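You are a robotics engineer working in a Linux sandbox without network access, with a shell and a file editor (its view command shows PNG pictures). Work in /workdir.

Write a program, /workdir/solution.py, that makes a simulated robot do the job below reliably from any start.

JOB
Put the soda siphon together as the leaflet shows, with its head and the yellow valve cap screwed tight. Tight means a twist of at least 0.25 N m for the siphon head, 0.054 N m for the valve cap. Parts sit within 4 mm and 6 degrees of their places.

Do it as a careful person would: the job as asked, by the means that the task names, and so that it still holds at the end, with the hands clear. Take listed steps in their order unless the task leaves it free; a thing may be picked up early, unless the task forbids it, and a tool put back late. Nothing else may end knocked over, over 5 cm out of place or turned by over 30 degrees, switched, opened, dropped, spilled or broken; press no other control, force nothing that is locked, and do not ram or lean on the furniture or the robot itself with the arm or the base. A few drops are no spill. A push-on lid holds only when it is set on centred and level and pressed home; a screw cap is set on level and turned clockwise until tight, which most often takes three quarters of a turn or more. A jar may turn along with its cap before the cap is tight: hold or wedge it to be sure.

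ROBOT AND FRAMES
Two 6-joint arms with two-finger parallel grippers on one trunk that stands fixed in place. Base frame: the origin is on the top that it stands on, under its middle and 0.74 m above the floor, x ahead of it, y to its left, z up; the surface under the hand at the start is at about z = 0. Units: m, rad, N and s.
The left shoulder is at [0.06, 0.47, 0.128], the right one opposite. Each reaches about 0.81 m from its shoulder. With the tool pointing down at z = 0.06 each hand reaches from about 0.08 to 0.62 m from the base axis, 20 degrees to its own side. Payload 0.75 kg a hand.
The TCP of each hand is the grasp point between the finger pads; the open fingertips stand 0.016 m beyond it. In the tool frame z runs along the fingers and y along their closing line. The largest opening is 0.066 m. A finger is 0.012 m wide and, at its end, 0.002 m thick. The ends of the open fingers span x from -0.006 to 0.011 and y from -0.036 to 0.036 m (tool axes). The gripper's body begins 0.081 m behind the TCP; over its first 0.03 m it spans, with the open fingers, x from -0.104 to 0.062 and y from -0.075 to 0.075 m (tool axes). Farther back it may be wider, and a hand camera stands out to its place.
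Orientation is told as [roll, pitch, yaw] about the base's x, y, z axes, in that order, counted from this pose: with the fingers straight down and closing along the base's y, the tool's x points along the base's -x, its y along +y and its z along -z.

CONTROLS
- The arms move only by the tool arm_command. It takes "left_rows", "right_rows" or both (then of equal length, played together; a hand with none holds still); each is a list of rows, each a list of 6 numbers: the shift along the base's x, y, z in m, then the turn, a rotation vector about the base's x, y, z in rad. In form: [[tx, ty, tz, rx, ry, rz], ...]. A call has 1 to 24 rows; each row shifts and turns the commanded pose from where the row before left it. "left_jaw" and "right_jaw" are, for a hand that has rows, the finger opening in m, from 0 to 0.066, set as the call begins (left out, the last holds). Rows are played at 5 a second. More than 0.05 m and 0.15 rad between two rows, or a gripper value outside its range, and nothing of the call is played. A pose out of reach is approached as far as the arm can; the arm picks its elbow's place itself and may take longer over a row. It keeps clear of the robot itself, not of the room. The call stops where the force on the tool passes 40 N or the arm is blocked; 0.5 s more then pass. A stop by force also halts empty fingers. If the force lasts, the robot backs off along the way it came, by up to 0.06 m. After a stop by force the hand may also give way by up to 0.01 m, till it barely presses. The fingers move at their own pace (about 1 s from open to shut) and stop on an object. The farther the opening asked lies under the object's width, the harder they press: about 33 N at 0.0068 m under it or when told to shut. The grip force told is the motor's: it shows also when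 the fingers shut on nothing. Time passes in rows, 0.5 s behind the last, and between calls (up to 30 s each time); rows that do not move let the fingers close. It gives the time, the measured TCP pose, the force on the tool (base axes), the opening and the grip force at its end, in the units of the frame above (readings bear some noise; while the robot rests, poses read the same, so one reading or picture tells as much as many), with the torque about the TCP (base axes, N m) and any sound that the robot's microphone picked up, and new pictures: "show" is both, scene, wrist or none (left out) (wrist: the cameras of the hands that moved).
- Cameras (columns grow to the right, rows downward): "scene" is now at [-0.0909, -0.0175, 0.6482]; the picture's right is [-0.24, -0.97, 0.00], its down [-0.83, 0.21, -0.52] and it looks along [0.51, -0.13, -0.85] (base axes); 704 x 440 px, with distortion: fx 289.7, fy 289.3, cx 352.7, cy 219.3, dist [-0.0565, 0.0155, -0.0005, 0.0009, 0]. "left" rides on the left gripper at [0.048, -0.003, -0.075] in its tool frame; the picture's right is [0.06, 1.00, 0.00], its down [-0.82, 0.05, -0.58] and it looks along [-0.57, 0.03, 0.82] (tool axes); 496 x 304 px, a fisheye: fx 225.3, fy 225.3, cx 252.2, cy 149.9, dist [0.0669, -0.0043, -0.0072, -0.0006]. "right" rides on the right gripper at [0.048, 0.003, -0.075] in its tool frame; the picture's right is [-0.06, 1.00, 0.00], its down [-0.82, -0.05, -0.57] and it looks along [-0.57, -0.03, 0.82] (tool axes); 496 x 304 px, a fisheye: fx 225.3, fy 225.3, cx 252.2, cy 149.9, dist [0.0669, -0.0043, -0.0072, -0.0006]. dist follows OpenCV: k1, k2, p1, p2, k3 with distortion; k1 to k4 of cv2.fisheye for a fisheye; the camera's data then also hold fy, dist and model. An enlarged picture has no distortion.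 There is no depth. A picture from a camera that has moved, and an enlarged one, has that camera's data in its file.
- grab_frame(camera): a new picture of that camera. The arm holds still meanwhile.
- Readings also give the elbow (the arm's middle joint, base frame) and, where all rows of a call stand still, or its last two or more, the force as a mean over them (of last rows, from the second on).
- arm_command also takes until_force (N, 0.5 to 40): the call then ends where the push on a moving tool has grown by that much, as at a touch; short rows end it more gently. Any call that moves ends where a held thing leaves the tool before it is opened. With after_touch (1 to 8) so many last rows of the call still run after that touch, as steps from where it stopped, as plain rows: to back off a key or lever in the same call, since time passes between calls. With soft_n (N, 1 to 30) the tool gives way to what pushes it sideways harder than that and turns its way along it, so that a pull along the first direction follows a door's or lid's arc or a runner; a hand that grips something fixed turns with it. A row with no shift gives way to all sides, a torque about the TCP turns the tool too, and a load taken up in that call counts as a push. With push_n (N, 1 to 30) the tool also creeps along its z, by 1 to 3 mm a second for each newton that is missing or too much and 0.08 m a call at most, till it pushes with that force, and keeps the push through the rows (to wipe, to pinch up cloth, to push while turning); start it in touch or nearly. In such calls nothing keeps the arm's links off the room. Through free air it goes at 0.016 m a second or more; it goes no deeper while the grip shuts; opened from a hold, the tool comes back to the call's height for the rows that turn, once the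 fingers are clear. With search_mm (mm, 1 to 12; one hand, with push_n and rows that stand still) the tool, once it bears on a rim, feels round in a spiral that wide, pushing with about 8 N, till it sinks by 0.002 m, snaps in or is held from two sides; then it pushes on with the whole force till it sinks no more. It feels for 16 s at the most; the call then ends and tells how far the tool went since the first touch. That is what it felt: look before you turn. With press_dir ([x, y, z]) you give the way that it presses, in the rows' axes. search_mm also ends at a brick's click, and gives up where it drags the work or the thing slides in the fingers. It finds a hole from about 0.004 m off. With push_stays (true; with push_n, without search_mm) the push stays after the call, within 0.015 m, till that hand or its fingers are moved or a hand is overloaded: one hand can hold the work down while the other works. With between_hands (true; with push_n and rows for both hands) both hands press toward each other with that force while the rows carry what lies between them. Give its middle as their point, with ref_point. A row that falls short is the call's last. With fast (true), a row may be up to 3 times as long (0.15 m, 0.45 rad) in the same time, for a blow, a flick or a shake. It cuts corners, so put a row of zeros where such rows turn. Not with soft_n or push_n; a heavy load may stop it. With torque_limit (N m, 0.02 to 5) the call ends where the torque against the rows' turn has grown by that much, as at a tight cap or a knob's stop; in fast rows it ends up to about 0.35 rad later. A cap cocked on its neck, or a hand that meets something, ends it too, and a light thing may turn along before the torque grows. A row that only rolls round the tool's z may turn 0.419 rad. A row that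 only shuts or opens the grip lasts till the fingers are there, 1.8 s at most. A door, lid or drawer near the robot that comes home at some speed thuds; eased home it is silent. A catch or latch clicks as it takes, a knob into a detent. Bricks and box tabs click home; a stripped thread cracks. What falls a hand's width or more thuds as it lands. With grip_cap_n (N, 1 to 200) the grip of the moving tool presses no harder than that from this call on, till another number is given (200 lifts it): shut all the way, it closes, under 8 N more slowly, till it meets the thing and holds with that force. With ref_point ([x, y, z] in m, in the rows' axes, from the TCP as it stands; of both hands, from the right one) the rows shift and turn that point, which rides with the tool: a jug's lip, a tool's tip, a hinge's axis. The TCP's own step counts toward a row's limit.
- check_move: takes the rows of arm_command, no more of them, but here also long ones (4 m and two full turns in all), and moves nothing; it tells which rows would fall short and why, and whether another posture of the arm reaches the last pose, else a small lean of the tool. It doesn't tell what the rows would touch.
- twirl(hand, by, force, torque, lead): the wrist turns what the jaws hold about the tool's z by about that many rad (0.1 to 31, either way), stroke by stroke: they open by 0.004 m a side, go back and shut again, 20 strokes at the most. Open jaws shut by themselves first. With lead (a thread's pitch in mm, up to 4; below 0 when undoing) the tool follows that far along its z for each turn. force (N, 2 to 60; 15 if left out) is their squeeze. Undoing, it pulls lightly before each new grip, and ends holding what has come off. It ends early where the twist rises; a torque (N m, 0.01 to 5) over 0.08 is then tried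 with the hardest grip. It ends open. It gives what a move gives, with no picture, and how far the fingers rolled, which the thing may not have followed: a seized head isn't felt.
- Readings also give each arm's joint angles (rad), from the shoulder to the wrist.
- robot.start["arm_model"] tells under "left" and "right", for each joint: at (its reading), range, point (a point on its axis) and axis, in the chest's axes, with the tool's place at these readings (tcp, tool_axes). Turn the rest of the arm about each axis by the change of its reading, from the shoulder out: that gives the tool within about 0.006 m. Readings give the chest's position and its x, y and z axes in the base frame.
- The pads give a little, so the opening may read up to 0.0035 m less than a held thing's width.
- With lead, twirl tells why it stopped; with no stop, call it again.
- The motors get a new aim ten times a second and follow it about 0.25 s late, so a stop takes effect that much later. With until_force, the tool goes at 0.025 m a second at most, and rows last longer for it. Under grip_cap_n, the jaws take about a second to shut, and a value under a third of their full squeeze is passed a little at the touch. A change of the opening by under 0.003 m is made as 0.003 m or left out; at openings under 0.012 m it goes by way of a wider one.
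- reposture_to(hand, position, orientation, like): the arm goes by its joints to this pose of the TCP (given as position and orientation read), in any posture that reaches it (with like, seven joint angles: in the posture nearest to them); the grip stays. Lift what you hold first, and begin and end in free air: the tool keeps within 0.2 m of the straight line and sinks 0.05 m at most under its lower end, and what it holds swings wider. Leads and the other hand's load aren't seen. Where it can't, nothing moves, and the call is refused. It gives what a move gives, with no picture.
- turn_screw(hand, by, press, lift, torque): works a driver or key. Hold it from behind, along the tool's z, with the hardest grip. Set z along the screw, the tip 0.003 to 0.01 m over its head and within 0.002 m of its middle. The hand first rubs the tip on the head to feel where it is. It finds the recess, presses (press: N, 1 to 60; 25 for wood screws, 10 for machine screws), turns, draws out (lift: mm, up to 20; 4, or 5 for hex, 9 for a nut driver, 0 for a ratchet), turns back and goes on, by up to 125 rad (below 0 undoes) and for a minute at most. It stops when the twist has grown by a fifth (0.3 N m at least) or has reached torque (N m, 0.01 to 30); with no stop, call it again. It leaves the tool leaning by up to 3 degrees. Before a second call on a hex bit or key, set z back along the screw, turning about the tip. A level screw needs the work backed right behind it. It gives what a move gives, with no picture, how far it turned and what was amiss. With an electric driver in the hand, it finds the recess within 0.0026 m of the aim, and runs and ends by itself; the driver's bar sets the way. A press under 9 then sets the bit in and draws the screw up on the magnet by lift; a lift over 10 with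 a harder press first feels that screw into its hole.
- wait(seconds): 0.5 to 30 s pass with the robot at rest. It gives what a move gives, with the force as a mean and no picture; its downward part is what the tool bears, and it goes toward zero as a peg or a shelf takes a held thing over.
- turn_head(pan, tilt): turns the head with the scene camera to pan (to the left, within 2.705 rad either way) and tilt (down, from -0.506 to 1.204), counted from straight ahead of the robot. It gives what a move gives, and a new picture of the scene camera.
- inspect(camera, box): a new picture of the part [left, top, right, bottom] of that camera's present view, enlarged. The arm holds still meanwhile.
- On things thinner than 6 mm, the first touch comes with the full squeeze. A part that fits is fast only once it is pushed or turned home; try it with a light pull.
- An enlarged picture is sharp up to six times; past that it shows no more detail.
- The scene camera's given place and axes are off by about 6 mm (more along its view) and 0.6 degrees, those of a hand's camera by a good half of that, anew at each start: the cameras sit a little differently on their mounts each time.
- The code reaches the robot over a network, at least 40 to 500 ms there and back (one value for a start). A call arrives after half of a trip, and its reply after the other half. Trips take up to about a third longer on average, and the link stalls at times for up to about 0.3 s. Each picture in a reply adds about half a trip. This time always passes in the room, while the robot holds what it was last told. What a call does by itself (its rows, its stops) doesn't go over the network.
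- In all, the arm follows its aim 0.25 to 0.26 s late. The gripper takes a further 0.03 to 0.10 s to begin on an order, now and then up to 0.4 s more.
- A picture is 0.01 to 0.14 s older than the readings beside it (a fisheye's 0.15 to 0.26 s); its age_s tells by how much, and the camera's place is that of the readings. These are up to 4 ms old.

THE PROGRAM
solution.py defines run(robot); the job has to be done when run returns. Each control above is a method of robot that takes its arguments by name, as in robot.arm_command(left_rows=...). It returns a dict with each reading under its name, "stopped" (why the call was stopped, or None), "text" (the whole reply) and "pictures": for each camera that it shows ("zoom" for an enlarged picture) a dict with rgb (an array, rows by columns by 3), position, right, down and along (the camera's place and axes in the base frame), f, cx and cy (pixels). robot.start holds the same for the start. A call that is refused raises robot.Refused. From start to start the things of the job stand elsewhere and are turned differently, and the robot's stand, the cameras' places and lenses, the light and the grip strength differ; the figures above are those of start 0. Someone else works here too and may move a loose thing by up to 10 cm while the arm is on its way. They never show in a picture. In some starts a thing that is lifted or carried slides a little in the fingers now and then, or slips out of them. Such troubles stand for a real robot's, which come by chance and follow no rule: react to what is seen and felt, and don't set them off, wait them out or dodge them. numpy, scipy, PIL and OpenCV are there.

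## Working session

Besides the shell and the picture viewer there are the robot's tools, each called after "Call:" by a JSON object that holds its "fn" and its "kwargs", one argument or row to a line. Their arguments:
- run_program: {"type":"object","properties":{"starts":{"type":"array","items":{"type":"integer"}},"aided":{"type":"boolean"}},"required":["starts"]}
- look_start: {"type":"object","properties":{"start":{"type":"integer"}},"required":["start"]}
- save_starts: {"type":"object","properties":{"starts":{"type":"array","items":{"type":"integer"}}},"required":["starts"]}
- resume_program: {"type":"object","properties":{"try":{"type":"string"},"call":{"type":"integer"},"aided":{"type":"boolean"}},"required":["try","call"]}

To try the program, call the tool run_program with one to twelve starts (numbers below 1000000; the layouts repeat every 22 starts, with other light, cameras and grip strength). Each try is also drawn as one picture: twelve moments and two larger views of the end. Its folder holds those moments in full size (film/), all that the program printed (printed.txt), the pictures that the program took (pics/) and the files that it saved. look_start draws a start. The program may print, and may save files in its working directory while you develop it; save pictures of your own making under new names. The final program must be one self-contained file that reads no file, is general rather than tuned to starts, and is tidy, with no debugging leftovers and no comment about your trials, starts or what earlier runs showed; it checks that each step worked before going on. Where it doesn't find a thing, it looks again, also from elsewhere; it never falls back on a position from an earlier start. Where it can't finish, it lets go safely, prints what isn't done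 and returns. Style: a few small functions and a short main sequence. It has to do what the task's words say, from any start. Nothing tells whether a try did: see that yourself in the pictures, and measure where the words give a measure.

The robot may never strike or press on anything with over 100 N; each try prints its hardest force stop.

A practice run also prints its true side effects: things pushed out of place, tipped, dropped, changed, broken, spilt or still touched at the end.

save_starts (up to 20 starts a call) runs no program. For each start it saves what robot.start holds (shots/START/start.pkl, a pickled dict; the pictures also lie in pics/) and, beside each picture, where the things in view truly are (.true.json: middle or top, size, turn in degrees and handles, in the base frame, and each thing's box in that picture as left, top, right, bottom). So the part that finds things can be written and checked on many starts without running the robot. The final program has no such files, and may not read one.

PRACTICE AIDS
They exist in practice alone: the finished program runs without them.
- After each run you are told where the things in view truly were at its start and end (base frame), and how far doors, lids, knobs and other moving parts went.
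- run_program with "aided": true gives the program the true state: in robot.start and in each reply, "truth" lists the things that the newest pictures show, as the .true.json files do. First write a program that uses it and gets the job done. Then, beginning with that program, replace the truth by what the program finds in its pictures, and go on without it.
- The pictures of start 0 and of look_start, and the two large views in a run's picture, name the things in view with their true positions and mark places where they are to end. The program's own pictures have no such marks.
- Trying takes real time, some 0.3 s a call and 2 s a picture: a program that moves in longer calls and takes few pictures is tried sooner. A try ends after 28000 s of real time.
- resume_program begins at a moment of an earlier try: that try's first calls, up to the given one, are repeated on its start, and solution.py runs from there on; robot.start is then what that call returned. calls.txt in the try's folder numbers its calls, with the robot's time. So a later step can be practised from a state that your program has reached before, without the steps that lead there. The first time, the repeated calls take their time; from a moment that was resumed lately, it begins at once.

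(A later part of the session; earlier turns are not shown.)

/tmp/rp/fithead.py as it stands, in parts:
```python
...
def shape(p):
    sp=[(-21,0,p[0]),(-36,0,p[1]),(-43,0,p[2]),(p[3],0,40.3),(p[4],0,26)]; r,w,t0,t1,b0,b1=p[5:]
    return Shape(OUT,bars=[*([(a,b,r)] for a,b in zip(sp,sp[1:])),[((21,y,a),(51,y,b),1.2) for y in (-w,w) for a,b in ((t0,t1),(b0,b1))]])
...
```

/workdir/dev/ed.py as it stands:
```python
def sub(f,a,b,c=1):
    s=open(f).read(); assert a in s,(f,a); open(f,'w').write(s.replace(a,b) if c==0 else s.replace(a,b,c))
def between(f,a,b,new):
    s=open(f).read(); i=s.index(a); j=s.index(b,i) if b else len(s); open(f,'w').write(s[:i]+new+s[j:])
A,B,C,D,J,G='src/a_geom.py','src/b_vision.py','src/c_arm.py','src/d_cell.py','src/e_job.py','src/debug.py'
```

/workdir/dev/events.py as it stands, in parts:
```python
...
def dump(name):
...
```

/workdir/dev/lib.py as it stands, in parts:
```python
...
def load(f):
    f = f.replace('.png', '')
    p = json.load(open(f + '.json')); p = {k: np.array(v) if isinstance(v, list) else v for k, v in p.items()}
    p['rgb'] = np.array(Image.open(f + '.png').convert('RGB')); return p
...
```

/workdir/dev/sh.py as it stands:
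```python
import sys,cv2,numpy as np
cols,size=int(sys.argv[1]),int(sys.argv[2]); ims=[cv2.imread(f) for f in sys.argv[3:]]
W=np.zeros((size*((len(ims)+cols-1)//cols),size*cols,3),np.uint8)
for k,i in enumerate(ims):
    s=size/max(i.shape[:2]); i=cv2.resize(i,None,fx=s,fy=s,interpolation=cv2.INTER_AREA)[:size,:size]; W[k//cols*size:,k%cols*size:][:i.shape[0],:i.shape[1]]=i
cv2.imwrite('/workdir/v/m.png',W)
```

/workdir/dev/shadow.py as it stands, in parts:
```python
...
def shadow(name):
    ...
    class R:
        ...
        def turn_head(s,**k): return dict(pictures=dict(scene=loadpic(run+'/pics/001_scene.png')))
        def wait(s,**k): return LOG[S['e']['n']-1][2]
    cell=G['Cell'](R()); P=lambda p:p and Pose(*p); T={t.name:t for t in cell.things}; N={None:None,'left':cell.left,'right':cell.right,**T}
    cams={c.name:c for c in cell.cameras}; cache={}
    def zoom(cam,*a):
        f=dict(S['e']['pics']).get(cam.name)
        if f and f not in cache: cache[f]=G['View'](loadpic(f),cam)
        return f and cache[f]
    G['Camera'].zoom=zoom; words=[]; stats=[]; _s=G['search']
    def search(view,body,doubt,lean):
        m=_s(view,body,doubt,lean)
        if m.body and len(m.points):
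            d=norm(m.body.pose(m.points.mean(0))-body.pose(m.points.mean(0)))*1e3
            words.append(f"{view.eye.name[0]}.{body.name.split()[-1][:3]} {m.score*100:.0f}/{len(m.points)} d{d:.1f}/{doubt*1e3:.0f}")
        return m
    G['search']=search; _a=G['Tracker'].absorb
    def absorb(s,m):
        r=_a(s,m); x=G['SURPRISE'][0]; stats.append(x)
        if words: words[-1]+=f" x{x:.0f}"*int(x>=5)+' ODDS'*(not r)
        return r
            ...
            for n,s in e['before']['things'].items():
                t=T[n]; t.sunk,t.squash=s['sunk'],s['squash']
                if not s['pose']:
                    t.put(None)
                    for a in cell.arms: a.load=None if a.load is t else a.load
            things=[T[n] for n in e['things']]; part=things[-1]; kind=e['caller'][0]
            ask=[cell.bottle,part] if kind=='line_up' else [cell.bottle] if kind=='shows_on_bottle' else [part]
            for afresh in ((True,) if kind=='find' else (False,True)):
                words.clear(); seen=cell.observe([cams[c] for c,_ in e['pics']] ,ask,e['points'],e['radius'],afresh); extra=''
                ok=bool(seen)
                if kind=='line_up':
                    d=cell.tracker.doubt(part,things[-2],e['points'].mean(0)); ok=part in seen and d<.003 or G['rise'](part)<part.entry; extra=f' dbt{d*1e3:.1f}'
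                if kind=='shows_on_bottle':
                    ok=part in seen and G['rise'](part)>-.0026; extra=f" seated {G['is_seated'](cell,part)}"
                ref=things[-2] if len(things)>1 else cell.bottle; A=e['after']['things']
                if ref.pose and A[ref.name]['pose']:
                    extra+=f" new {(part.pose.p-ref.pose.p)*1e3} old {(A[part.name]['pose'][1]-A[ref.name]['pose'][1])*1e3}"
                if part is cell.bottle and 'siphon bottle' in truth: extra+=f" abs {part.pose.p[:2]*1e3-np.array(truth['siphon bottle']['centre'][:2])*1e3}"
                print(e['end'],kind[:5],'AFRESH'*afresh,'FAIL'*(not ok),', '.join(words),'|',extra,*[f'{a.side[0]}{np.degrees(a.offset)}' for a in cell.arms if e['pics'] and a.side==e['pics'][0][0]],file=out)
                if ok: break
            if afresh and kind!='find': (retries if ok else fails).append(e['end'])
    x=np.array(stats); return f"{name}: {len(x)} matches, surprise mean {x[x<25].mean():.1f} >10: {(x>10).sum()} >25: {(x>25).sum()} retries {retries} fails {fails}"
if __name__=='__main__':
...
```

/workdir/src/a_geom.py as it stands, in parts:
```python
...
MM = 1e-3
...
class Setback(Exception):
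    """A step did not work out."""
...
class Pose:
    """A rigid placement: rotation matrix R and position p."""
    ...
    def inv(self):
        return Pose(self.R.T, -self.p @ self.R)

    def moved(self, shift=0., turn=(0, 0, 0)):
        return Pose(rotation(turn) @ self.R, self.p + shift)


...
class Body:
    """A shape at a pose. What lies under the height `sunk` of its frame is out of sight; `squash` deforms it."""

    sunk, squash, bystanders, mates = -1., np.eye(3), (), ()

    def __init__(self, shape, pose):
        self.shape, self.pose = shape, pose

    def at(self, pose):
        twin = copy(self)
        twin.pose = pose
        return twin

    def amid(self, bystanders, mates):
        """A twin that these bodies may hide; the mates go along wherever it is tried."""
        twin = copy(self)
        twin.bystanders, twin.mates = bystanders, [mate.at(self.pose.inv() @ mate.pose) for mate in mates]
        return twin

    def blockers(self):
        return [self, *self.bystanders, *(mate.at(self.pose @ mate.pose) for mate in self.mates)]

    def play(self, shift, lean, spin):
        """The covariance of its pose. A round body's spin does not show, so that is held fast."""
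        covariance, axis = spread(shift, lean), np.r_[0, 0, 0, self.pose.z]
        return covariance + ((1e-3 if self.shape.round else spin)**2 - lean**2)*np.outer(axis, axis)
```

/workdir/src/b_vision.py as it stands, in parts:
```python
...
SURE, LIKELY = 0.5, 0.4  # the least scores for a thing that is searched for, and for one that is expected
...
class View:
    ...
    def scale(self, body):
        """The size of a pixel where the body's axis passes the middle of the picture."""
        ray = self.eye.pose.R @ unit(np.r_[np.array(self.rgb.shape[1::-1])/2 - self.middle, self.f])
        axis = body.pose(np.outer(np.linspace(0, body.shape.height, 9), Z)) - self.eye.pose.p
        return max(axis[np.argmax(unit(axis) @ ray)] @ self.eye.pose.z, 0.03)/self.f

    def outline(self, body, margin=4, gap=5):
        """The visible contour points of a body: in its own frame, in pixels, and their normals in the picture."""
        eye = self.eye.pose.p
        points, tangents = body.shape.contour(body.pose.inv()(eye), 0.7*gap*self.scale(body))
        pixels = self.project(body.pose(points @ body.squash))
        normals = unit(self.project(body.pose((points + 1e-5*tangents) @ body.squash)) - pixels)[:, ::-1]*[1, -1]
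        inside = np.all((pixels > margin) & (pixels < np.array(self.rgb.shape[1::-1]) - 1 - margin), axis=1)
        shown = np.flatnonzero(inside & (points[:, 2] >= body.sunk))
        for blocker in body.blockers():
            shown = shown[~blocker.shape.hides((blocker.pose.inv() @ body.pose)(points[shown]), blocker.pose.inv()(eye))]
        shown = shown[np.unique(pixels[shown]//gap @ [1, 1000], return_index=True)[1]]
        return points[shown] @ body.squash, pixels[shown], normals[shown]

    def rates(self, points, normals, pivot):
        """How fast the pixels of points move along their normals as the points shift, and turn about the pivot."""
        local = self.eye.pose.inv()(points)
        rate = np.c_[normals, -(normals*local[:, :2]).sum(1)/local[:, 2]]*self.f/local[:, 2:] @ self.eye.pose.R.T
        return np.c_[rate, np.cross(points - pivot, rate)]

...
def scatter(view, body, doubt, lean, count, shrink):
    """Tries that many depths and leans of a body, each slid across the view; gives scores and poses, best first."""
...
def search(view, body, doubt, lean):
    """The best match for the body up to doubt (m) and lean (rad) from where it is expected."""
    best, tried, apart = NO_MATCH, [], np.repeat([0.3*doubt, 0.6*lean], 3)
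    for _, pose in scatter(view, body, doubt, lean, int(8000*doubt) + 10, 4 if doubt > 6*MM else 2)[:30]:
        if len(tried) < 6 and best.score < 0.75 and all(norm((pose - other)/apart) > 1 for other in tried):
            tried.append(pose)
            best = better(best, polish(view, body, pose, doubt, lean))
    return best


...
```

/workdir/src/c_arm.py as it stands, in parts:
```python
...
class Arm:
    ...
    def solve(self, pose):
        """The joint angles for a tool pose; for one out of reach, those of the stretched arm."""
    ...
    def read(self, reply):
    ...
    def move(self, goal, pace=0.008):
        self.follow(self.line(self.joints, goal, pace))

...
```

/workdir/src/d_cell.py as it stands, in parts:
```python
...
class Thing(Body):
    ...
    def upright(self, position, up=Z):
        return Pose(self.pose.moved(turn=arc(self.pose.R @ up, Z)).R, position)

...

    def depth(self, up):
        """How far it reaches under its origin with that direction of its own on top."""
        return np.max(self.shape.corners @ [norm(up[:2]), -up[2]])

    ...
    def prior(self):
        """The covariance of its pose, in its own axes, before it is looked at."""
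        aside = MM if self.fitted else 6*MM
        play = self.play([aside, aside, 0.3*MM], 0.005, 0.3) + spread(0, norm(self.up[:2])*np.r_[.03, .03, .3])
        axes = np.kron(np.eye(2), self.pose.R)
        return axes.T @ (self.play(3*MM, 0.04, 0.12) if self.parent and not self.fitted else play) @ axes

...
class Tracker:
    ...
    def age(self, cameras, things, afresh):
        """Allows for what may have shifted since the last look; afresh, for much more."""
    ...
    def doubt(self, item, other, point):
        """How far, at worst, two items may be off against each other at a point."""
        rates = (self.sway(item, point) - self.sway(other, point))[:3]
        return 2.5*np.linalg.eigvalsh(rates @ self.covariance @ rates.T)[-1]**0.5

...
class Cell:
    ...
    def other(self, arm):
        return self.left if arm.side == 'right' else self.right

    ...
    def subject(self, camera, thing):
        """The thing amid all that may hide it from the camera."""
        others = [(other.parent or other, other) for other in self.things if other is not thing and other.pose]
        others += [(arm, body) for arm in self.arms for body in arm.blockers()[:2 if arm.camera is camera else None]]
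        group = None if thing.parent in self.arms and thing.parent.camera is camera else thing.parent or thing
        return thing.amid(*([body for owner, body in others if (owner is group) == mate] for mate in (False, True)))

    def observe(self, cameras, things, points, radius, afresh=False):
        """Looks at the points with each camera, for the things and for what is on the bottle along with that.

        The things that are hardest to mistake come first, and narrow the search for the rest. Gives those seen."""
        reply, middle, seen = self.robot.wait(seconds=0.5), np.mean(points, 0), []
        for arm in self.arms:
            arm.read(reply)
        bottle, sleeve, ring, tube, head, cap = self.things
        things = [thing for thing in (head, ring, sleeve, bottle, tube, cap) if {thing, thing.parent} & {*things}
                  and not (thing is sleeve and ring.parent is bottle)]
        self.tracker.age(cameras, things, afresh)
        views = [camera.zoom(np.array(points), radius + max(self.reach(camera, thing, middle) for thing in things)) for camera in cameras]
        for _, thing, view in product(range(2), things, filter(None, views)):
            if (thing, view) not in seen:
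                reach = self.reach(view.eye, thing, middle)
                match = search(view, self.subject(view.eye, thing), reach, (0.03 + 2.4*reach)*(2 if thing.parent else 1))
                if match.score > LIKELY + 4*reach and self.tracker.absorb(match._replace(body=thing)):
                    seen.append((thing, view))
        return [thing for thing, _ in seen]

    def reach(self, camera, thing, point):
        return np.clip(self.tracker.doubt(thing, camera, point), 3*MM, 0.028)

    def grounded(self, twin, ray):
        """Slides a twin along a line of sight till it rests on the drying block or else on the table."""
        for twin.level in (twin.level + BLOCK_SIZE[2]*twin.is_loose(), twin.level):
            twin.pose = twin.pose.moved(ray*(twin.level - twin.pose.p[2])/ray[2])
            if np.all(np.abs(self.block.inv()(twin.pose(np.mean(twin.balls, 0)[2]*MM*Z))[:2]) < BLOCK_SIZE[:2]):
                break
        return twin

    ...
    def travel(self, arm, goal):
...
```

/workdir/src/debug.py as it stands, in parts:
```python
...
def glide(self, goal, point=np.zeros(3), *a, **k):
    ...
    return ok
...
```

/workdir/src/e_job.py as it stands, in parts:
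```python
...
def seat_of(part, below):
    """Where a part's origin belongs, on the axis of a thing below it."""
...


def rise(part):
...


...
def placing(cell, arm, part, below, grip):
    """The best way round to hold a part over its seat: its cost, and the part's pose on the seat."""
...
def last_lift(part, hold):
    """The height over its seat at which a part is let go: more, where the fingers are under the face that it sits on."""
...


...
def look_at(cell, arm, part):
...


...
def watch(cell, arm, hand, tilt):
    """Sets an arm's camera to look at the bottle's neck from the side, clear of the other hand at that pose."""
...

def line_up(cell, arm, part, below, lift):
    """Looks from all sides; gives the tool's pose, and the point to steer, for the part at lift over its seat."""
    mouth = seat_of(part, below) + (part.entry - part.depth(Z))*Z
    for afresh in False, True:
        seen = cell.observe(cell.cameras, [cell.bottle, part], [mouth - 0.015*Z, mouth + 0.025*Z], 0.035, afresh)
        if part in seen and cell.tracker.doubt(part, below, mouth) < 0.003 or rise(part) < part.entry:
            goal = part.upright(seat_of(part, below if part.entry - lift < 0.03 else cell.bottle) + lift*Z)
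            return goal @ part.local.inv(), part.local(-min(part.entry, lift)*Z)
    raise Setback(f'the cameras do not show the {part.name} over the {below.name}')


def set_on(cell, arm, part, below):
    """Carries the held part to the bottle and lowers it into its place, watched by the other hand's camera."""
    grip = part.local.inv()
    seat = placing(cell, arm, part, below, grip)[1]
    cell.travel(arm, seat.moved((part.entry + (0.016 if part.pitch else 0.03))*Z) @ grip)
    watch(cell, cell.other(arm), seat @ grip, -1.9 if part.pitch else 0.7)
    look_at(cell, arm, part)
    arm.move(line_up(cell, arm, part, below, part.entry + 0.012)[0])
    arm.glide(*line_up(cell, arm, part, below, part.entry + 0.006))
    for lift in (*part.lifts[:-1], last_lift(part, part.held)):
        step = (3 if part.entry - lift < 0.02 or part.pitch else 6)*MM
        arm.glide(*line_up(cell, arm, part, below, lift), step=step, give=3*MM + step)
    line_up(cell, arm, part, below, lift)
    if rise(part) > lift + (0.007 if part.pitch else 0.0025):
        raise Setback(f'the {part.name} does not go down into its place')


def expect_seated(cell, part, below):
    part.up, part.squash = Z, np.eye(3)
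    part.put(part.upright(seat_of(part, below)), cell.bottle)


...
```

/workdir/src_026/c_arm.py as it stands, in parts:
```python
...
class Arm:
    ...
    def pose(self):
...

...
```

```bash
cd /workdir; cat > /tmp/e2.py <<'EOF'
exec(open('/workdir/dev/ed.py').read())
between(J,"def line_up(","def expect_seated(",'''def line_up(cell, arm, part, below, lift):
    """Looks from all sides; gives the tool's pose, and the point to steer, for the part at lift over its seat."""
    mouth = seat_of(part, below) + (part.entry - part.depth(Z))*Z
    for afresh in False, True:
        seen = cell.observe(cell.cameras, [cell.bottle, part], [mouth - 0.015*Z, mouth + 0.025*Z], 0.035, afresh)
        if part in seen and cell.tracker.doubt(part, below, part.pose(-part.depth(Z)*Z)) < 0.0035 or rise(part) < part.entry:
            goal = part.upright(seat_of(part, below if part.entry - lift < 0.03 else cell.bottle) + lift*Z)
            return goal @ part.local.inv(), part.local(-min(part.entry, lift)*Z)
    raise Setback(f'the cameras do not show the {part.name} over the {below.name}')


def set_on(cell, arm, part, below):
    """Carries the held part to the bottle and lowers it into its place, watched by the other hand's camera."""
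    grip, last = part.local.inv(), last_lift(part, part.held)
    seat = placing(cell, arm, part, below, grip)[1]
    cell.travel(arm, seat.moved((part.entry + (0.016 if part.pitch else 0.03))*Z) @ grip)
    watch(cell, cell.other(arm), seat @ grip, -1.9 if part.pitch else 0.7)
    look_at(cell, arm, part)
    arm.move(line_up(cell, arm, part, below, part.entry + 0.012)[0])
    for lift in (part.entry + 0.006, *part.lifts[:-1], last, last, last):
        goal, point = line_up(cell, arm, part, below, lift)
        if rise(part) < min(last + 0.007, part.entry - 0.0015):
            return
        step = (3 if part.entry - lift < 0.02 or part.pitch else 6)*MM
        arm.glide(goal, point, step, 3*MM + step)
    raise Setback(f'the {part.name} does not go down into its place')


''')
S='dev/shadow.py'
sub(S,"d=cell.tracker.doubt(part,things[-2],e['points'].mean(0)); ok=part in seen and d<.003","d=cell.tracker.doubt(part,things[-2],part.pose(-part.depth(Z)*Z)); ok=part in seen and d<.0035")
sub(S,"        if words: words[-1]+=","        if r: kept.append(m)\n        if words: words[-1]+=")
sub(S,"words=[]; stats=[];","words=[]; stats=[]; kept=[]; RES=[];")
sub(S,"words.clear(); seen=cell.observe(","words.clear(); kept.clear(); seen=cell.observe(")
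sub(S,"                ok=bool(seen)\n","""                ok=bool(seen)
                for m in kept if len(e['pics'])>1 else ():
                    t=m.body; rt=m.view.rates(t.pose(m.points),m.normals,t.pose.p)[:,:3]@t.pose.R
                    RES.append(dict(n=e['end'],cam=m.view.eye.name,name=t.name,held=t.parent in cell.arms,pts=m.points,rt=rt,w=m.weights,e=G['misfit'](m),scale=m.view.scale(t),nrm=m.normals))
""")
sub(S,"    x=np.array(stats);","    pickle.dump(RES,open(f'/workdir/ev/{name}.res','wb'))\n    x=np.array(stats);")
EOF
python3 /tmp/e2.py; sleep 240; cat ev/out.txt
```

```text
026_start224: 364 matches, surprise mean 0.7 >10: 3 >25: 3 retries [618] fails [402]
026_start227: 276 matches, surprise mean 0.6 >10: 6 >25: 6 retries [652] fails [277, 281]
026_start233: 310 matches, surprise mean 0.6 >10: 4 >25: 4 retries [] fails [263, 350]
026_start241: 300 matches, surprise mean 0.9 >10: 5 >25: 3 retries [] fails [280, 737]
```

```bash
cd /workdir; for r in 224 227 233 241; do echo == $r; grep -E 'ODDS|FAIL| x[1-9][0-9]|seated False' ev/026_start$r.txt | cut -c1-330 | sed 's/  */ /g; s/ [lr]\[.*//'; done; export OMP_NUM_THREADS=1 OPENBLAS_NUM_THREADS=1; mkdir -p ev/old; cp ev/*.txt ev/old/; time timeout 500 python3 dev/shadow.py 026_start224 026_start227 026_start233 026_start241
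```

```text
== 224
402 line_ FAIL r.rin 93/108 d0.5/4, s.rin 87/135 d1.4/7, r.bot 81/124 d0.8/4, s.bot 88/92 d0.3/5, r.tub 69/61 d7.0/28, s.tub 88/88 d4.0/19 | dbt3.1 new [ -9.8 8.1 235.2] old [-10. 8.8 235.1]
402 line_ AFRESH FAIL r.rin 95/109 d0.5/28, s.rin 90/137 d1.6/18, r.bot 82/124 d0.8/8, s.bot 88/92 d0.4/6, r.tub 62/61 d1.5/28, s.tub 88/88 d4.7/27 | dbt3.7 new [-10.2 8.6 235.1] old [-10. 8.8 235.1]
482 line_ l.rin 81/111 d0.7/8, r.rin 80/126 d0.4/3, s.rin 98/79 d0.3/3, l.bot 60/75 d3.5/3 x57 ODDS, r.bot 91/132 d0.5/3, s.bot 87/79 d0.4/3, l.tub 59/55 d0.6/3, r.tub 59/56 d0.6/3, s.tub 61/45 d0.2/3, l.bot 61/75 d3.5/3 x73 ODDS | dbt0.9 new [ 0.4 0.3 15.6] old [ 0.2 0.3 15.7]
618 line_ FAIL r.hea 53/242 d0.1/3, l.hea 62/198 d11.0/17 x8, s.hea 63/60 d5.6/8, r.rin 4/26 d4.9/8, l.rin 68/75 d2.0/7, r.bot 26/63 d0.8/7, l.bot 7/81 d6.8/6, s.bot 4/30 d10.0/8, r.rin 4/25 d5.0/7, r.bot 26/63 d0.8/7, l.bot 7/81 d6.8/6, s.bot 4/30 d10.0/8 | dbt6.6 new [-16.7 -3.7 270.8] old [ -0.9 6. 264. ]
618 line_ AFRESH r.hea 53/243 d0.2/14, l.hea 65/198 d0.3/28, s.hea 81/50 d4.1/13, r.rin 66/74 d20.4/28 x38 ODDS, l.rin 62/69 d19.1/28, r.bot 83/62 d0.8/9, l.bot 83/106 d0.3/4, s.bot 78/39 d1.2/7, r.tub 43/21 d0.5/3, l.tub 69/57 d0.2/3, r.rin 82/73 d0.5/3 | dbt2.2 new [ -1.9 5.2 263.6] old [ -0.9 6. 264. ]
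== 227
277 line_ FAIL r.rin 91/105 d0.5/5, s.rin 91/146 d0.5/4, r.bot 97/126 d0.2/4, s.bot 83/129 d0.6/3, r.tub 25/69 d23.8/26, s.tub 75/59 d1.6/26, r.tub 48/67 d6.6/16 x81 ODDS | dbt15.7 new [ 8.8 -9.1 231.9] old [ 8.9 -9.3 234.9]
277 line_ AFRESH FAIL r.rin 91/105 d0.3/28, s.rin 91/146 d0.8/16, r.bot 97/126 d0.1/9, s.bot 83/130 d0.7/5, r.tub 30/106 d31.6/28, s.tub 71/59 d0.2/28, r.tub 39/66 d5.9/21 | dbt21.2 new [ 8.9 -9.3 231.6] old [ 8.9 -9.3 234.9]
281 line_ FAIL r.rin 93/127 d0.3/5, s.rin 89/170 d0.3/5, r.bot 94/144 d0.1/4, s.bot 87/120 d0.4/4, r.tub 52/75 d30.9/22 x46 ODDS, s.tub 83/98 d3.0/23, r.tub 38/98 d33.2/21 | dbt21.0 new [ 2.3 -2.1 205.3] old [ 1.8 -1.8 208.2]
281 line_ AFRESH FAIL r.rin 93/129 d0.5/28, s.rin 89/170 d0.4/16, r.bot 94/144 d0.3/8, s.bot 87/120 d0.5/5, r.tub 20/97 d44.7/28, s.tub 82/100 d3.7/28, r.tub 49/98 d31.1/21 x276 ODDS | dbt20.7 new [ 1.6 -2. 208.8] old [ 1.8 -1.8 208.2]
300 line_ r.rin 91/125 d1.4/4, s.rin 92/175 d0.8/4, r.bot 80/137 d0.9/3, s.bot 92/132 d0.7/4, r.tub 52/82 d8.6/10 x54 ODDS, s.tub 96/105 d1.0/10, r.tub 87/80 d1.5/9 | dbt7.6 new [ 0.3 -1.6 183.8] old [ 0.8 -1.5 183.5]
411 line_ r.hea 65/422 d0.1/3, l.hea 59/234 d0.3/5, s.hea 76/239 d0.4/3, l.rin 95/93 d0.3/3, s.rin 73/85 d3.6/3 x29 ODDS, r.bot 76/44 d0.1/3, l.bot 82/72 d0.1/3, s.bot 81/115 d0.3/3, l.tub 75/82 d0.1/3, s.rin 69/89 d3.6/3 x74 ODDS | dbt0.9 new [ -1.1 -0.1 259.7] old [ 0. -0.1 255.7]
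652 look_ FAIL r.cap 18/64 d13.7/18, r.cap 18/64 d13.7/18 | new [ -44.2 -218.7 0. ] old [ -46.1 -216.2 -0. ]
== 233
263 line_ FAIL r.rin 93/104 d0.2/5, s.rin 91/133 d0.9/4, r.bot 77/123 d0.1/3, s.bot 93/102 d0.2/3, r.tub 93/72 d0.9/24, s.tub 79/78 d2.3/18 | dbt3.1 new [ 3.1 -14.6 227.2] old [ 4.2 -14.6 227.2]
263 line_ AFRESH FAIL r.rin 93/104 d0.3/28, s.rin 91/136 d1.8/17, r.bot 78/123 d0.3/9, s.bot 93/102 d0.5/5, r.tub 91/72 d1.6/28, s.tub 77/76 d2.9/26 | dbt3.7 new [ 3.5 -14.9 227.2] old [ 4.2 -14.6 227.2]
350 look_ FAIL r.hea 3/252 d10.1/14, r.hea 3/252 d10.1/14 | new [ -19.4 -206.9 0. ] old [ -21. -202.3 0.3]
350 look_ AFRESH FAIL | new [ -19.4 -206.9 -0. ] old [ -21. -202.3 0.3]
356 find AFRESH s.rin 78/76 d8.9/28 x34 ODDS, s.bot 90/192 d1.1/27, s.tub 73/52 d0.7/5, s.rin 90/72 d1.0/5 | new [0. 0. 0.] old [0. 0. 0.]
358 find AFRESH FAIL | new [ -19.8 -206.9 0. ] old [ -21.1 -202.5 0.3]
469 find AFRESH s.rin 76/80 d8.3/28 x34 ODDS, s.bot 89/196 d1.1/28, s.tub 75/55 d1.0/7, s.rin 90/71 d1.4/6 | new [0. 0. 0.] old [0. 0. 0.]
514 line_ r.hea 63/286 d0.1/3, l.hea 60/255 d0.5/6, s.hea 79/442 d1.1/4, r.rin 89/44 d0.5/3, l.rin 92/94 d1.0/3, s.rin 91/77 d0.3/3, r.bot 80/76 d0.3/3, l.bot 90/68 d0.9/3, s.bot 60/98 d2.3/3 x41 ODDS, l.tub 38/29 d0.1/3, s.bot 60/98 d2.3/3 x41 ODDS, l.tub 38/29 d0.1/3 | dbt0.9 new [ -0.1 0. 248.8] old [ -0.4 -0.2 246.9] 
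== 241
280 line_ FAIL r.rin 95/101 d1.4/5, s.rin 89/134 d1.0/4, r.bot 92/131 d0.1/4, s.bot 75/120 d0.4/3, r.tub 53/66 d38.8/25 x7, s.tub 94/81 d10.2/18 | dbt3.1 new [ -4.2 -8.2 232.9] old [ -4. -8.2 232.7]
280 line_ AFRESH FAIL r.rin 97/101 d1.2/28, s.rin 90/136 d1.9/17, r.bot 91/129 d1.0/9, s.bot 78/120 d0.5/5, r.tub 67/65 d2.1/28, s.tub 97/79 d4.4/27 | dbt4.0 new [ -4. -8.5 232.6] old [ -4. -8.2 232.7]
413 find AFRESH s.rin 85/71 d10.4/27 x28 ODDS, s.bot 85/177 d0.5/27, s.tub 89/55 d0.8/5, s.rin 89/77 d0.6/5 | new [0. 0. 0.] old [0. 0. 0.]
429 line_ r.hea 62/211 d0.1/3, l.hea 69/162 d1.0/24, s.hea 82/377 d1.9/8, r.rin 87/90 d0.6/5, l.rin 90/65 d0.2/3, s.rin 41/56 d3.5/4, r.bot 58/53 d3.7/3 x52 ODDS, l.bot 61/105 d0.7/3, s.bot 82/97 d0.3/4, r.tub 74/67 d0.3/3, l.tub 71/55 d0.5/3, s.rin 75/57 d0.2/4, r.bot 63/52 d3.7/3 x102 ODDS, s.tub 30/17 d0.1/4 | dbt1.4 new [
450 line_ r.hea 56/249 d0.3/3, l.hea 66/278 d0.2/6, s.hea 80/503 d1.3/4, r.rin 75/71 d1.1/3, l.rin 63/88 d0.5/3, s.rin 78/45 d2.0/3 x18, r.bot 79/79 d1.5/3, l.bot 73/63 d0.9/3, s.bot 84/98 d1.7/3 x18, l.tub 51/20 d0.1/3 | dbt0.8 new [ -1.7 0.2 245.7] old [ -0.3 0.6 241.7]
737 line_ FAIL r.hea 73/226 d3.1/16, l.hea 76/273 d0.1/4, s.hea 69/285 d0.8/4, s.bot 58/23 d0.4/3, r.cap 83/43 d0.2/4, l.cap 39/32 d0.5/5, l.cap 39/32 d0.5/5 | dbt4.4 new [ 0.8 -2.2 91.7] old [ 0.7 -2.2 91.5]
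737 line_ AFRESH FAIL r.hea 74/224 d0.8/28, l.hea 76/274 d1.1/28, s.hea 71/280 d1.4/10, s.bot 15/25 d2.7/5, r.cap 63/43 d0.1/13, l.cap 38/31 d0.7/6, s.bot 15/25 d2.7/5, l.cap 38/31 d0.7/6 | dbt5.7 new [ 0.7 -2.2 91.6] old [ 0.7 -2.2 91.5]
026_start224: 355 matches, surprise mean 0.6 >10: 2 >25: 2 retries [] fails []
026_start227: 276 matches, surprise mean 0.6 >10: 6 >25: 6 retries [652] fails [277, 281]
026_start233: 303 matches, surprise mean 0.6 >10: 3 >25: 3 retries [] fails [350]
026_start241: 299 matches, surprise mean 1.0 >10: 5 >25: 3 retries [848] fails [737]
real	3m51.923s
user	7m12.086s
sys	0m0.747s
```

```bash
cd /workdir; r=runs/026_start227; ls $r | grep -E '^o(277|281|300)_.*tube'; python3 dev/sh.py 3 500 $r/o277_right_tube.jpg $r/o281_right_tube.jpg $r/o300_right_tube.jpg $r/o281_scene_tube.jpg runs/026_start241/o280_right_tube.jpg runs/026_start221/o347_right_tube.jpg
cat > dev/resid.py <<'EOF'
import pickle,glob,numpy as np,collections,sys
np.set_printoptions(precision=2,suppress=True)
acc=collections.defaultdict(list)
for f in glob.glob('/workdir/ev/*.res'):
    for m in pickle.load(open(f,'rb')):
        p=m['pts']*1e3; r=np.hypot(p[:,0],p[:,1]); rad=np.c_[p[:,:2]/r[:,None],0*r]
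        a=(m['rt']*rad).sum(1)*1e-3; b=m['rt'][:,2]*1e-3
        sil=np.abs(b)<0.35*np.abs(a)
        keys=[(m['name'],round(x*2)/2,round(z/4)*4 if m['name']!='riser tube' or z>-1 or z<-190 else -99) for x,z in zip(r,p[:,2])]
        for k in set(keys):
            i=np.array([q==k for q in keys])&(m['w']>0)
            if i.sum(): acc[k+(m['cam'][0]=='s',)].append(np.c_[a[i],b[i],m['e'][i]])
for k in sorted(acc):
    d=np.vstack(acc[k])
    if len(d)>int(sys.argv[1]) and (len(sys.argv)<3 or sys.argv[2] in k[0]):
        s=np.linalg.solve(d[:,:2].T@d[:,:2]+.01*np.eye(2)*(d[:,:2]**2).sum(),d[:,:2].T@d[:,2]); print(k,len(d),s)
EOF
python3 dev/resid.py 700
```

```text
o277_right_tube.jpg
o277_scene_tube.jpg
o281_right_tube.jpg
o281_scene_tube.jpg
o300_right_tube.jpg
o300_scene_tube.jpg
('bottle', 13.5, 220, False) 838 [ 0.   -0.01]
('bottle', 15.0, 224, False) 1654 [-0.02  0.01]
('bottle', 18.0, 224, False) 5766 [0.   0.02]
('bottle', 18.0, 224, True) 3087 [-0.01  0.01]
('bottle', 18.5, 184, False) 4748 [-0.   -0.01]
('bottle', 18.5, 184, True) 3991 [-0.04 -0.06]
('bottle', 18.5, 192, False) 761 [-0.03 -0.  ]
('bottle', 18.5, 196, False) 729 [-0.02 -0.  ]
('bottle', 18.5, 200, False) 817 [-0.03 -0.  ]
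('bottle', 19.0, 212, False) 825 [-0. -0.]
('bottle', 19.0, 216, False) 837 [-0.01 -0.  ]
('neck sleeve', 9.5, 4, False) 1157 [-0.03  0.  ]
('neck sleeve', 10.5, 4, False) 1958 [-0.01  0.02]
('neck sleeve', 13.0, -48, False) 787 [-0.02  0.16]
('neck sleeve', 17.5, 0, False) 1980 [-0.03 -0.09]
('neck sleeve', 17.5, 0, True) 753 [-0.03 -0.16]
('neck sleeve', 17.5, 4, False) 3556 [0.04 0.01]
('neck sleeve', 17.5, 4, True) 1035 [ 0.02 -0.  ]
('riser tube', 4.0, -99, False) 2269 [-0.01  0.  ]
('riser tube', 4.0, -99, True) 2423 [ 0.01 -0.  ]
('riser tube', 9.0, 12, False) 1096 [0.1  0.04]
('sealing ring', 6.0, 8, False) 1298 [-0.03  0.01]
('sealing ring', 6.0, 8, True) 896 [0.03 0.05]
('sealing ring', 17.5, 0, False) 3349 [-0.01  0.  ]
('sealing ring', 17.5, 0, True) 2276 [-0.04 -0.07]
('sealing ring', 17.5, 8, False) 5359 [-0.04  0.  ]
('sealing ring', 17.5, 8, True) 3620 [-0.   -0.05]
('siphon head', 11.0, 60, False) 1856 [0.06 0.03]
('siphon head', 11.0, 60, True) 1430 [0.05 0.06]
('siphon head', 20.0, 52, True) 886 [ 0.1  -0.04]
('siphon head', 21.5, 28, False) 1906 [-0.04 -0.08]
('siphon head', 21.5, 28, True) 1689 [-0.04 -0.15]
('siphon head', 21.5, 44, False) 1925 [0.02 0.02]
('siphon head', 21.5, 44, True) 1218 [0.04 0.11]
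('siphon head', 25.0, 0, False) 2724 [-0.    0.04]
('siphon head', 25.0, 0, True) 1391 [0.01 0.08]
('siphon head', 25.0, 28, False) 3273 [-0.02 -0.09]
('siphon head', 25.0, 28, True) 2116 [ 0.02 -0.06]
```

View /workdir/v/m.png

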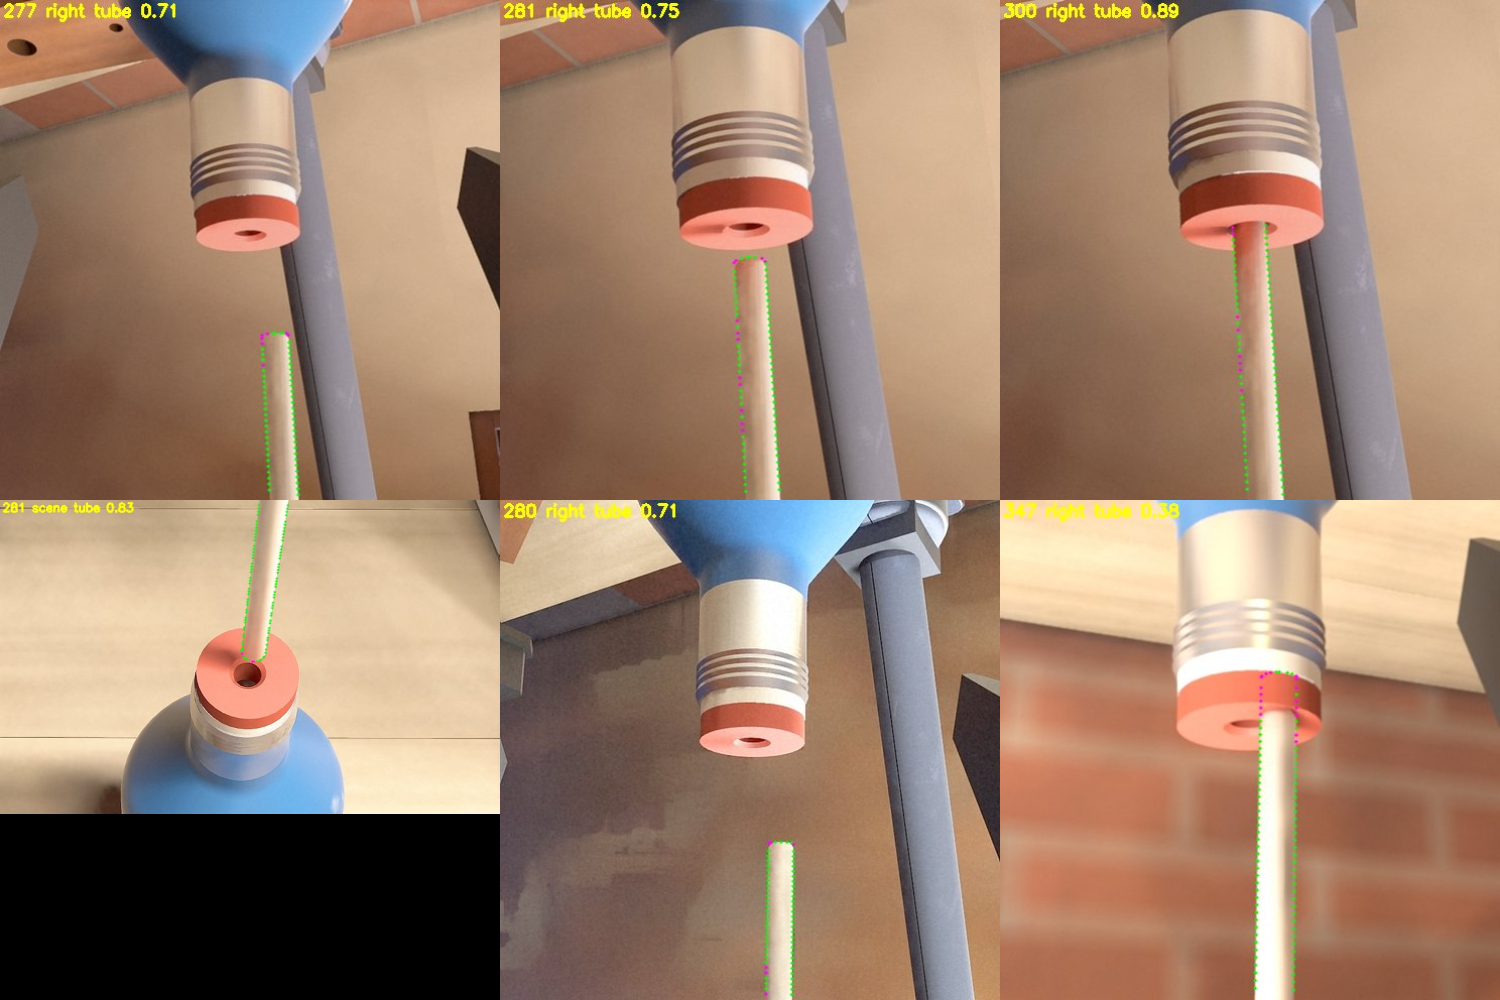

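```bash
cd /workdir; cat > /tmp/e3.py <<'EOF'
exec(open('/workdir/dev/ed.py').read())
sub(A,'''    sunk, squash, bystanders, mates = -1., np.eye(3), (), ()
''','''    sunk, squash, bystanders, mates, members = -1., np.eye(3), (), (), ()
''')
between(A,"    def amid(","    def blockers(",'''    def amid(self, bystanders, mates, members):
        """A twin that these bodies may hide. The mates go along wherever it is tried; the members count as part of it."""
        twin = copy(self)
        twin.mates, twin.members = ([body.at(self.pose.inv() @ body.pose) for body in lot] for lot in (mates, members))
        twin.bystanders = bystanders
        return twin

    def contour(self, eye, gap):
        contours = [(body.pose, *body.shape.contour(body.pose.inv()(eye), gap)) for body in (self.at(Pose()), *self.members)]
        return np.hstack([(pose(points), tangents @ pose.R.T) for pose, points, tangents in contours])

''')
sub(B,"body.shape.contour(body.pose.inv()(eye), 0.7*gap*self.scale(body))","body.contour(body.pose.inv()(eye), 0.7*gap*self.scale(body))")
sub(B,'''    for _, pose in scatter(view, body, doubt, lean, int(8000*doubt) + 10, 4 if doubt > 6*MM else 2)[:30]:
        if len(tried) < 6 and''','''    trials = [pose for _, pose in scatter(view, body, doubt, lean, int(8000*doubt) + 10, 4 if doubt > 6*MM else 2)]
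    for pose in [*trials[:1], body.pose, *trials[1:30]]:
        if len(tried) < 7 and''')
between(D,"        group = None if thing.parent","    def grounded(",'''        group = None if thing.parent in self.arms and thing.parent.camera is camera else thing.parent or thing
        members = [other for other in self.things if other.parent is thing and other.is_merged()]
        return thing.amid(*([body for owner, body in others if (owner is group) == mate] for mate in (False, True)), members)

    def observe(self, cameras, things, points, radius, afresh=False):
        """Looks at the points with each camera, for the things and for what is on the bottle along with that.

        The things that are hardest to mistake come first, and narrow the search for the rest. Gives those seen."""
        reply, middle, seen = self.robot.wait(seconds=0.5), np.mean(points, 0), []
        for arm in self.arms:
            arm.read(reply)
        bottle, sleeve, ring, tube, head, cap = self.things
        things = [thing for thing in (head, ring, sleeve, bottle, tube, cap) if {thing, thing.parent} & {*things} and not thing.is_merged()]
        self.tracker.age(cameras, things, afresh)
        views = [camera.zoom(np.array(points), radius + max(self.reach(camera, thing, middle) for thing in things)) for camera in cameras]
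        for thing in things*2:
            matches = [self.sight(view, thing, middle) for view in views if view and (thing, view) not in seen]
            for match in sorted(matches, key=lambda match: -match.score):
                if match.score > LIKELY and self.tracker.absorb(match):
                    seen.append((thing, match.view))
        return {thing for thing, _ in seen}

    def reach(self, camera, thing, point):
        return np.clip(self.tracker.doubt(thing, camera, point), 3*MM, 0.028)

    def sight(self, view, thing, point):
        """The best match for a thing that is expected; it counts the less the wider the search had to be."""
        reach = self.reach(view.eye, thing, point)
        match = search(view, self.subject(view.eye, thing), reach, (0.03 + 2.4*reach)*(2 if thing.parent else 1))
        return match._replace(body=thing, score=match.score - 4*reach)

''')
sub(D,'''    def depth(self, up):''','''    def is_merged(self):
        """Whether it is no longer looked for by itself, but as a part of the bottle."""
        return self.fitted and self.shape.round

    def depth(self, up):''')
sub(D,"aside = MM if self.fitted else 6*MM","aside = 0.5*MM if self.fitted else 6*MM")
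sub(J,'''        if part in seen and cell.tracker.doubt(part, below, part.pose(-part.depth(Z)*Z)) < 0.0035 or rise(part) < part.entry:
''','''        if {part, below if below.pitch else cell.bottle} <= seen or rise(part) < part.entry:
''')
S='dev/shadow.py'
sub(S,"ok=part in seen and d<.0035","ok={part,things[-2] if things[-2].pitch else cell.bottle}<=seen")
sub(S,"        if words: words[-1]+=f\" x{x:.0f}\"*int(x>=5)+' ODDS'*(not r)","        for i in reversed(range(len(words))):\n            if words[i].startswith(f'{m.view.eye.name[0]}.{m.body.name.split()[-1][:3]}'): words[i]+=f' x{x:.0f}'*int(x>=5)+' ODDS'*(not r); break")
EOF
python3 /tmp/e3.py; export OMP_NUM_THREADS=1 OPENBLAS_NUM_THREADS=1; time timeout 570 python3 dev/shadow.py 026_start221 026_start224 026_start227 026_start233 026_start241 026_start234
```

```text
026_start221: 354 matches, surprise mean 1.2 >10: 5 >25: 0 retries [] fails [494, 499, 503, 509, 517, 834, 836]
026_start224: 280 matches, surprise mean 0.9 >10: 0 >25: 0 retries [] fails []
026_start227: 225 matches, surprise mean 0.7 >10: 2 >25: 2 retries [] fails []
026_start233: 242 matches, surprise mean 0.7 >10: 0 >25: 0 retries [] fails [350]
real	9m30.009s
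user	0m0.096s
sys	0m0.016s
```

```bash
cd /workdir; ps aux | grep shadow | grep -v grep | head -3; for r in 221 227 233; do echo == $r; grep -E 'ODDS|FAIL| x[1-9][0-9]|seated False' ev/026_start$r.txt | cut -c1-300 | sed 's/  */ /g; s/ [lr]\[.*//'; done; tail -n 2 ev/026_start241.txt ev/026_start234.txt | cut -c1-200; grep -n "is_merged" src/*.py | head
```

```text
== 221
395 line_ r.bot 53/286 d0.6/4, s.bot 71/315 d0.1/5, r.tub 77/86 d5.9/9 x15, s.tub 95/103 d4.0/9 | dbt2.8 new [ -0.1 -3.7 198.5] old [ 1.3 -3.1 204.2]
482 find AFRESH FAIL s.bot 44/296 d2.6/27, s.bot 44/296 d2.6/27 | new [0. 0. 0.] old [0. 0. 0.]
494 watch FAIL r.bot 48/295 d3.1/28, r.bot 48/295 d3.1/28 | new [0. 0. 0.] old [0. 0. 0.]
494 watch AFRESH FAIL r.bot 48/295 d3.1/28, r.bot 48/295 d3.1/28 | new [0. 0. 0.] old [0. 0. 0.]
499 line_ FAIL r.bot 43/235 d3.5/28, s.bot 35/242 d3.0/28, r.tub 55/50 d3.8/28, s.tub 94/77 d24.2/28, r.bot 42/230 d5.2/28, s.bot 32/237 d9.6/28 | dbt29.8 new [ -1. 4.9 242.3] old [ 6.6 1.2 224.4]
499 line_ AFRESH FAIL r.bot 42/230 d5.2/28, s.bot 33/239 d9.8/28, r.tub 54/50 d5.4/28, s.tub 95/76 d22.4/28, r.bot 43/235 d5.7/28, s.bot 33/240 d8.7/28 | dbt30.9 new [ -1. 4.5 242.2] old [ 6.6 1.2 224.4]
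503 line_ FAIL r.bot 35/277 d5.1/28, s.bot 30/304 d2.4/28, r.tub 65/50 d1.7/22, s.tub 99/91 d6.3/21, r.bot 35/276 d7.4/28, s.bot 36/297 d4.1/28 | dbt30.6 new [ -7. 4.5 230.1] old [ -4. 3.4 219.2]
503 line_ AFRESH FAIL r.bot 35/276 d7.4/28, s.bot 36/297 d4.1/28, r.tub 58/50 d1.9/28, s.tub 100/90 d6.3/28, r.bot 36/277 d5.0/28, s.bot 33/305 d2.9/28 | dbt30.9 new [ -7. 4.2 229.9] old [ -4. 3.4 219.2]
509 line_ FAIL r.bot 35/282 d6.1/28, s.bot 38/293 d4.2/28, r.tub 80/65 d3.2/19, s.tub 93/101 d5.6/21, r.bot 35/282 d6.4/28, s.bot 37/293 d2.6/28 | dbt30.8 new [ -1.2 -4. 213.9] old [ 1.2 -4.7 203.6]
509 line_ AFRESH FAIL r.bot 35/282 d6.4/28, s.bot 37/293 d2.6/28, r.tub 74/65 d2.6/28, s.tub 93/99 d6.2/28, r.bot 35/282 d7.0/28, s.bot 37/288 d3.8/28 | dbt31.1 new [ -1.2 -4.1 213.9] old [ 1.2 -4.7 203.6]
517 line_ FAIL r.bot 36/284 d6.0/28, s.bot 37/279 d5.1/28, r.tub 81/68 d2.4/19, s.tub 100/102 d3.7/21, r.bot 36/276 d9.1/28, s.bot 38/280 d4.8/28 | dbt30.9 new [ -3.2 -3.4 211. ] old [ -1.8 -3.6 201.8]
517 line_ AFRESH FAIL r.bot 36/276 d9.1/28, s.bot 38/280 d4.8/28, r.tub 77/67 d1.7/28, s.tub 100/102 d3.9/28, r.bot 35/292 d6.7/28, s.bot 38/279 d4.8/28 | dbt31.3 new [ -3.1 -3.5 210.8] old [ -1.8 -3.6 201.8]
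588 line_ r.bot 57/284 d0.4/3, s.bot 69/301 d1.0/5, r.tub 78/85 d6.9/9 x14, s.tub 95/102 d3.1/9 | dbt2.8 new [ 1.3 -4.7 199.1] old [ -0. -4.8 204.8]
606 line_ r.bot 41/278 d2.1/3, s.bot 57/315 d2.1/5 x12, r.tub 69/80 d4.8/15, s.tub 95/97 d1.3/15 | dbt12.8 new [ 2.7 -3. 100.4] old [ 0.8 -2.8 106.5]
627 line_ l.bot 39/214 d3.8/18, r.bot 44/241 d1.2/3, s.bot 68/188 d1.6/4 x19, l.tub 76/53 d0.6/7, r.tub 24/47 d5.1/18, s.tub 39/42 d2.4/18, l.bot 41/207 d6.9/17, r.tub 34/45 d6.5/17, s.tub 39/45 d2.5/17 | dbt19.0 new [2.3 0.8 8.4] old [ 0.7 -0. 12.2]
722 line_ r.hea 68/352 d0.1/3, l.hea 67/307 d1.5/7, s.hea 80/215 d1.7/7, l.bot 59/66 d2.7/3 x12, s.bot 64/40 d0.8/4 | dbt1.2 new [ 0.7 2. 225.7] old [ 0.4 1.5 224.1]
834 look_ FAIL r.cap 8/94 d2.1/9, r.cap 8/94 d2.1/9 | new [ -40.3 -178.6 -0. ] old [ -40.9 -174.6 0. ]
834 look_ AFRESH FAIL r.cap 12/89 d24.6/28, r.cap 12/89 d24.6/28 | new [ -40.3 -178.6 -0. ] old [ -40.9 -174.6 0. ]
836 look_ FAIL r.cap 6/56 d15.5/28, r.cap 6/56 d15.5/28 | new [ -40.3 -178.6 -0. ] old [ -40.9 -174.6 0. ]
836 look_ AFRESH FAIL r.cap 6/56 d15.5/28, r.cap 6/56 d15.5/28 | new [ -40.3 -178.6 -0. ] old [ -40.9 -174.6 0. ]
844 find AFRESH FAIL s.cap 2/75 d3.8/28, s.cap 2/75 d3.8/28 | new [ -41. -178.7 0. ] old [ -41.2 -174.5 0. ]
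== 227
420 line_ r.hea 73/420 d0.1/3, l.hea 65/306 d0.5/6, s.hea 78/218 d1.8/6, r.bot 45/48 d3.5/3 x51 ODDS, l.bot 85/186 d1.1/3, s.bot 76/100 d0.7/3, r.bot 44/48 d3.5/3 x51 ODDS | dbt1.1 new [ -1. 1.1 245.1] old [ 0.1 0.6 240.9]
== 233
350 look_ FAIL r.hea 3/249 d11.2/13, r.hea 3/249 d11.2/13 | new [ -19.3 -206.9 0. ] old [ -21. -202.3 0.3]
350 look_ AFRESH FAIL r.hea 5/270 d8.6/28, r.hea 5/270 d8.6/28 | new [ -19.3 -206.9 0. ] old [ -21. -202.3 0.3]
358 find AFRESH FAIL s.hea 2/361 d6.9/28, s.hea 2/361 d6.9/28 | new [ -19.8 -206.9 0. ] old [ -21.1 -202.5 0.3]
==> ev/026_start241.txt <==
595 look_   l.hea 60/156 d0.7/7, l.bot 75/140 d1.4/4 |  new [0. 0. 0.] old [0. 0. 0.] l[-1.2 -0.3 -0.1  3.  -2.3  4.8]
607 look_   l.hea 61/115 d1.6/7, l.bot 57/133 d0.3/3 |  new [0. 0. 0.] old [0. 0. 0.] l[-1.3 -0.2 -0.1  3.  -2.3  4.8]

==> ev/026_start234.txt <==
306 line_   r.bot 84/277 d0.1/4, s.bot 81/353 d0.3/3, r.tub 90/88 d1.5/8, s.tub 91/112 d4.7/8 |  dbt2.7 new [  5.2  -6.1 197.9] old [  1.6  -2.1 197.9] r[ 0.2 -0.1 -0.1  0.6 -1.5  0.1]
323 line_   r.bot 72/289 d1.5/4 x8, s.bot 47/345 d3.2/3 x11, r.tub 90/80 d2.0/13, s.tub 92/99 d2.4/13 |  dbt11.9 new [  3.3  -4.1 118.3] old [  2.7  -2.4 117.1] r[ 0.2 -0.2 -0.2  0.4 -1.6  0.3]
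src/d_cell.py:90:    def is_merged(self):
src/d_cell.py:257:        members = [other for other in self.things if other.parent is thing and other.is_merged()]
src/d_cell.py:268:        things = [thing for thing in (head, ring, sleeve, bottle, tube, cap) if {thing, thing.parent} & {*things} and not thing.is_merged()]
```

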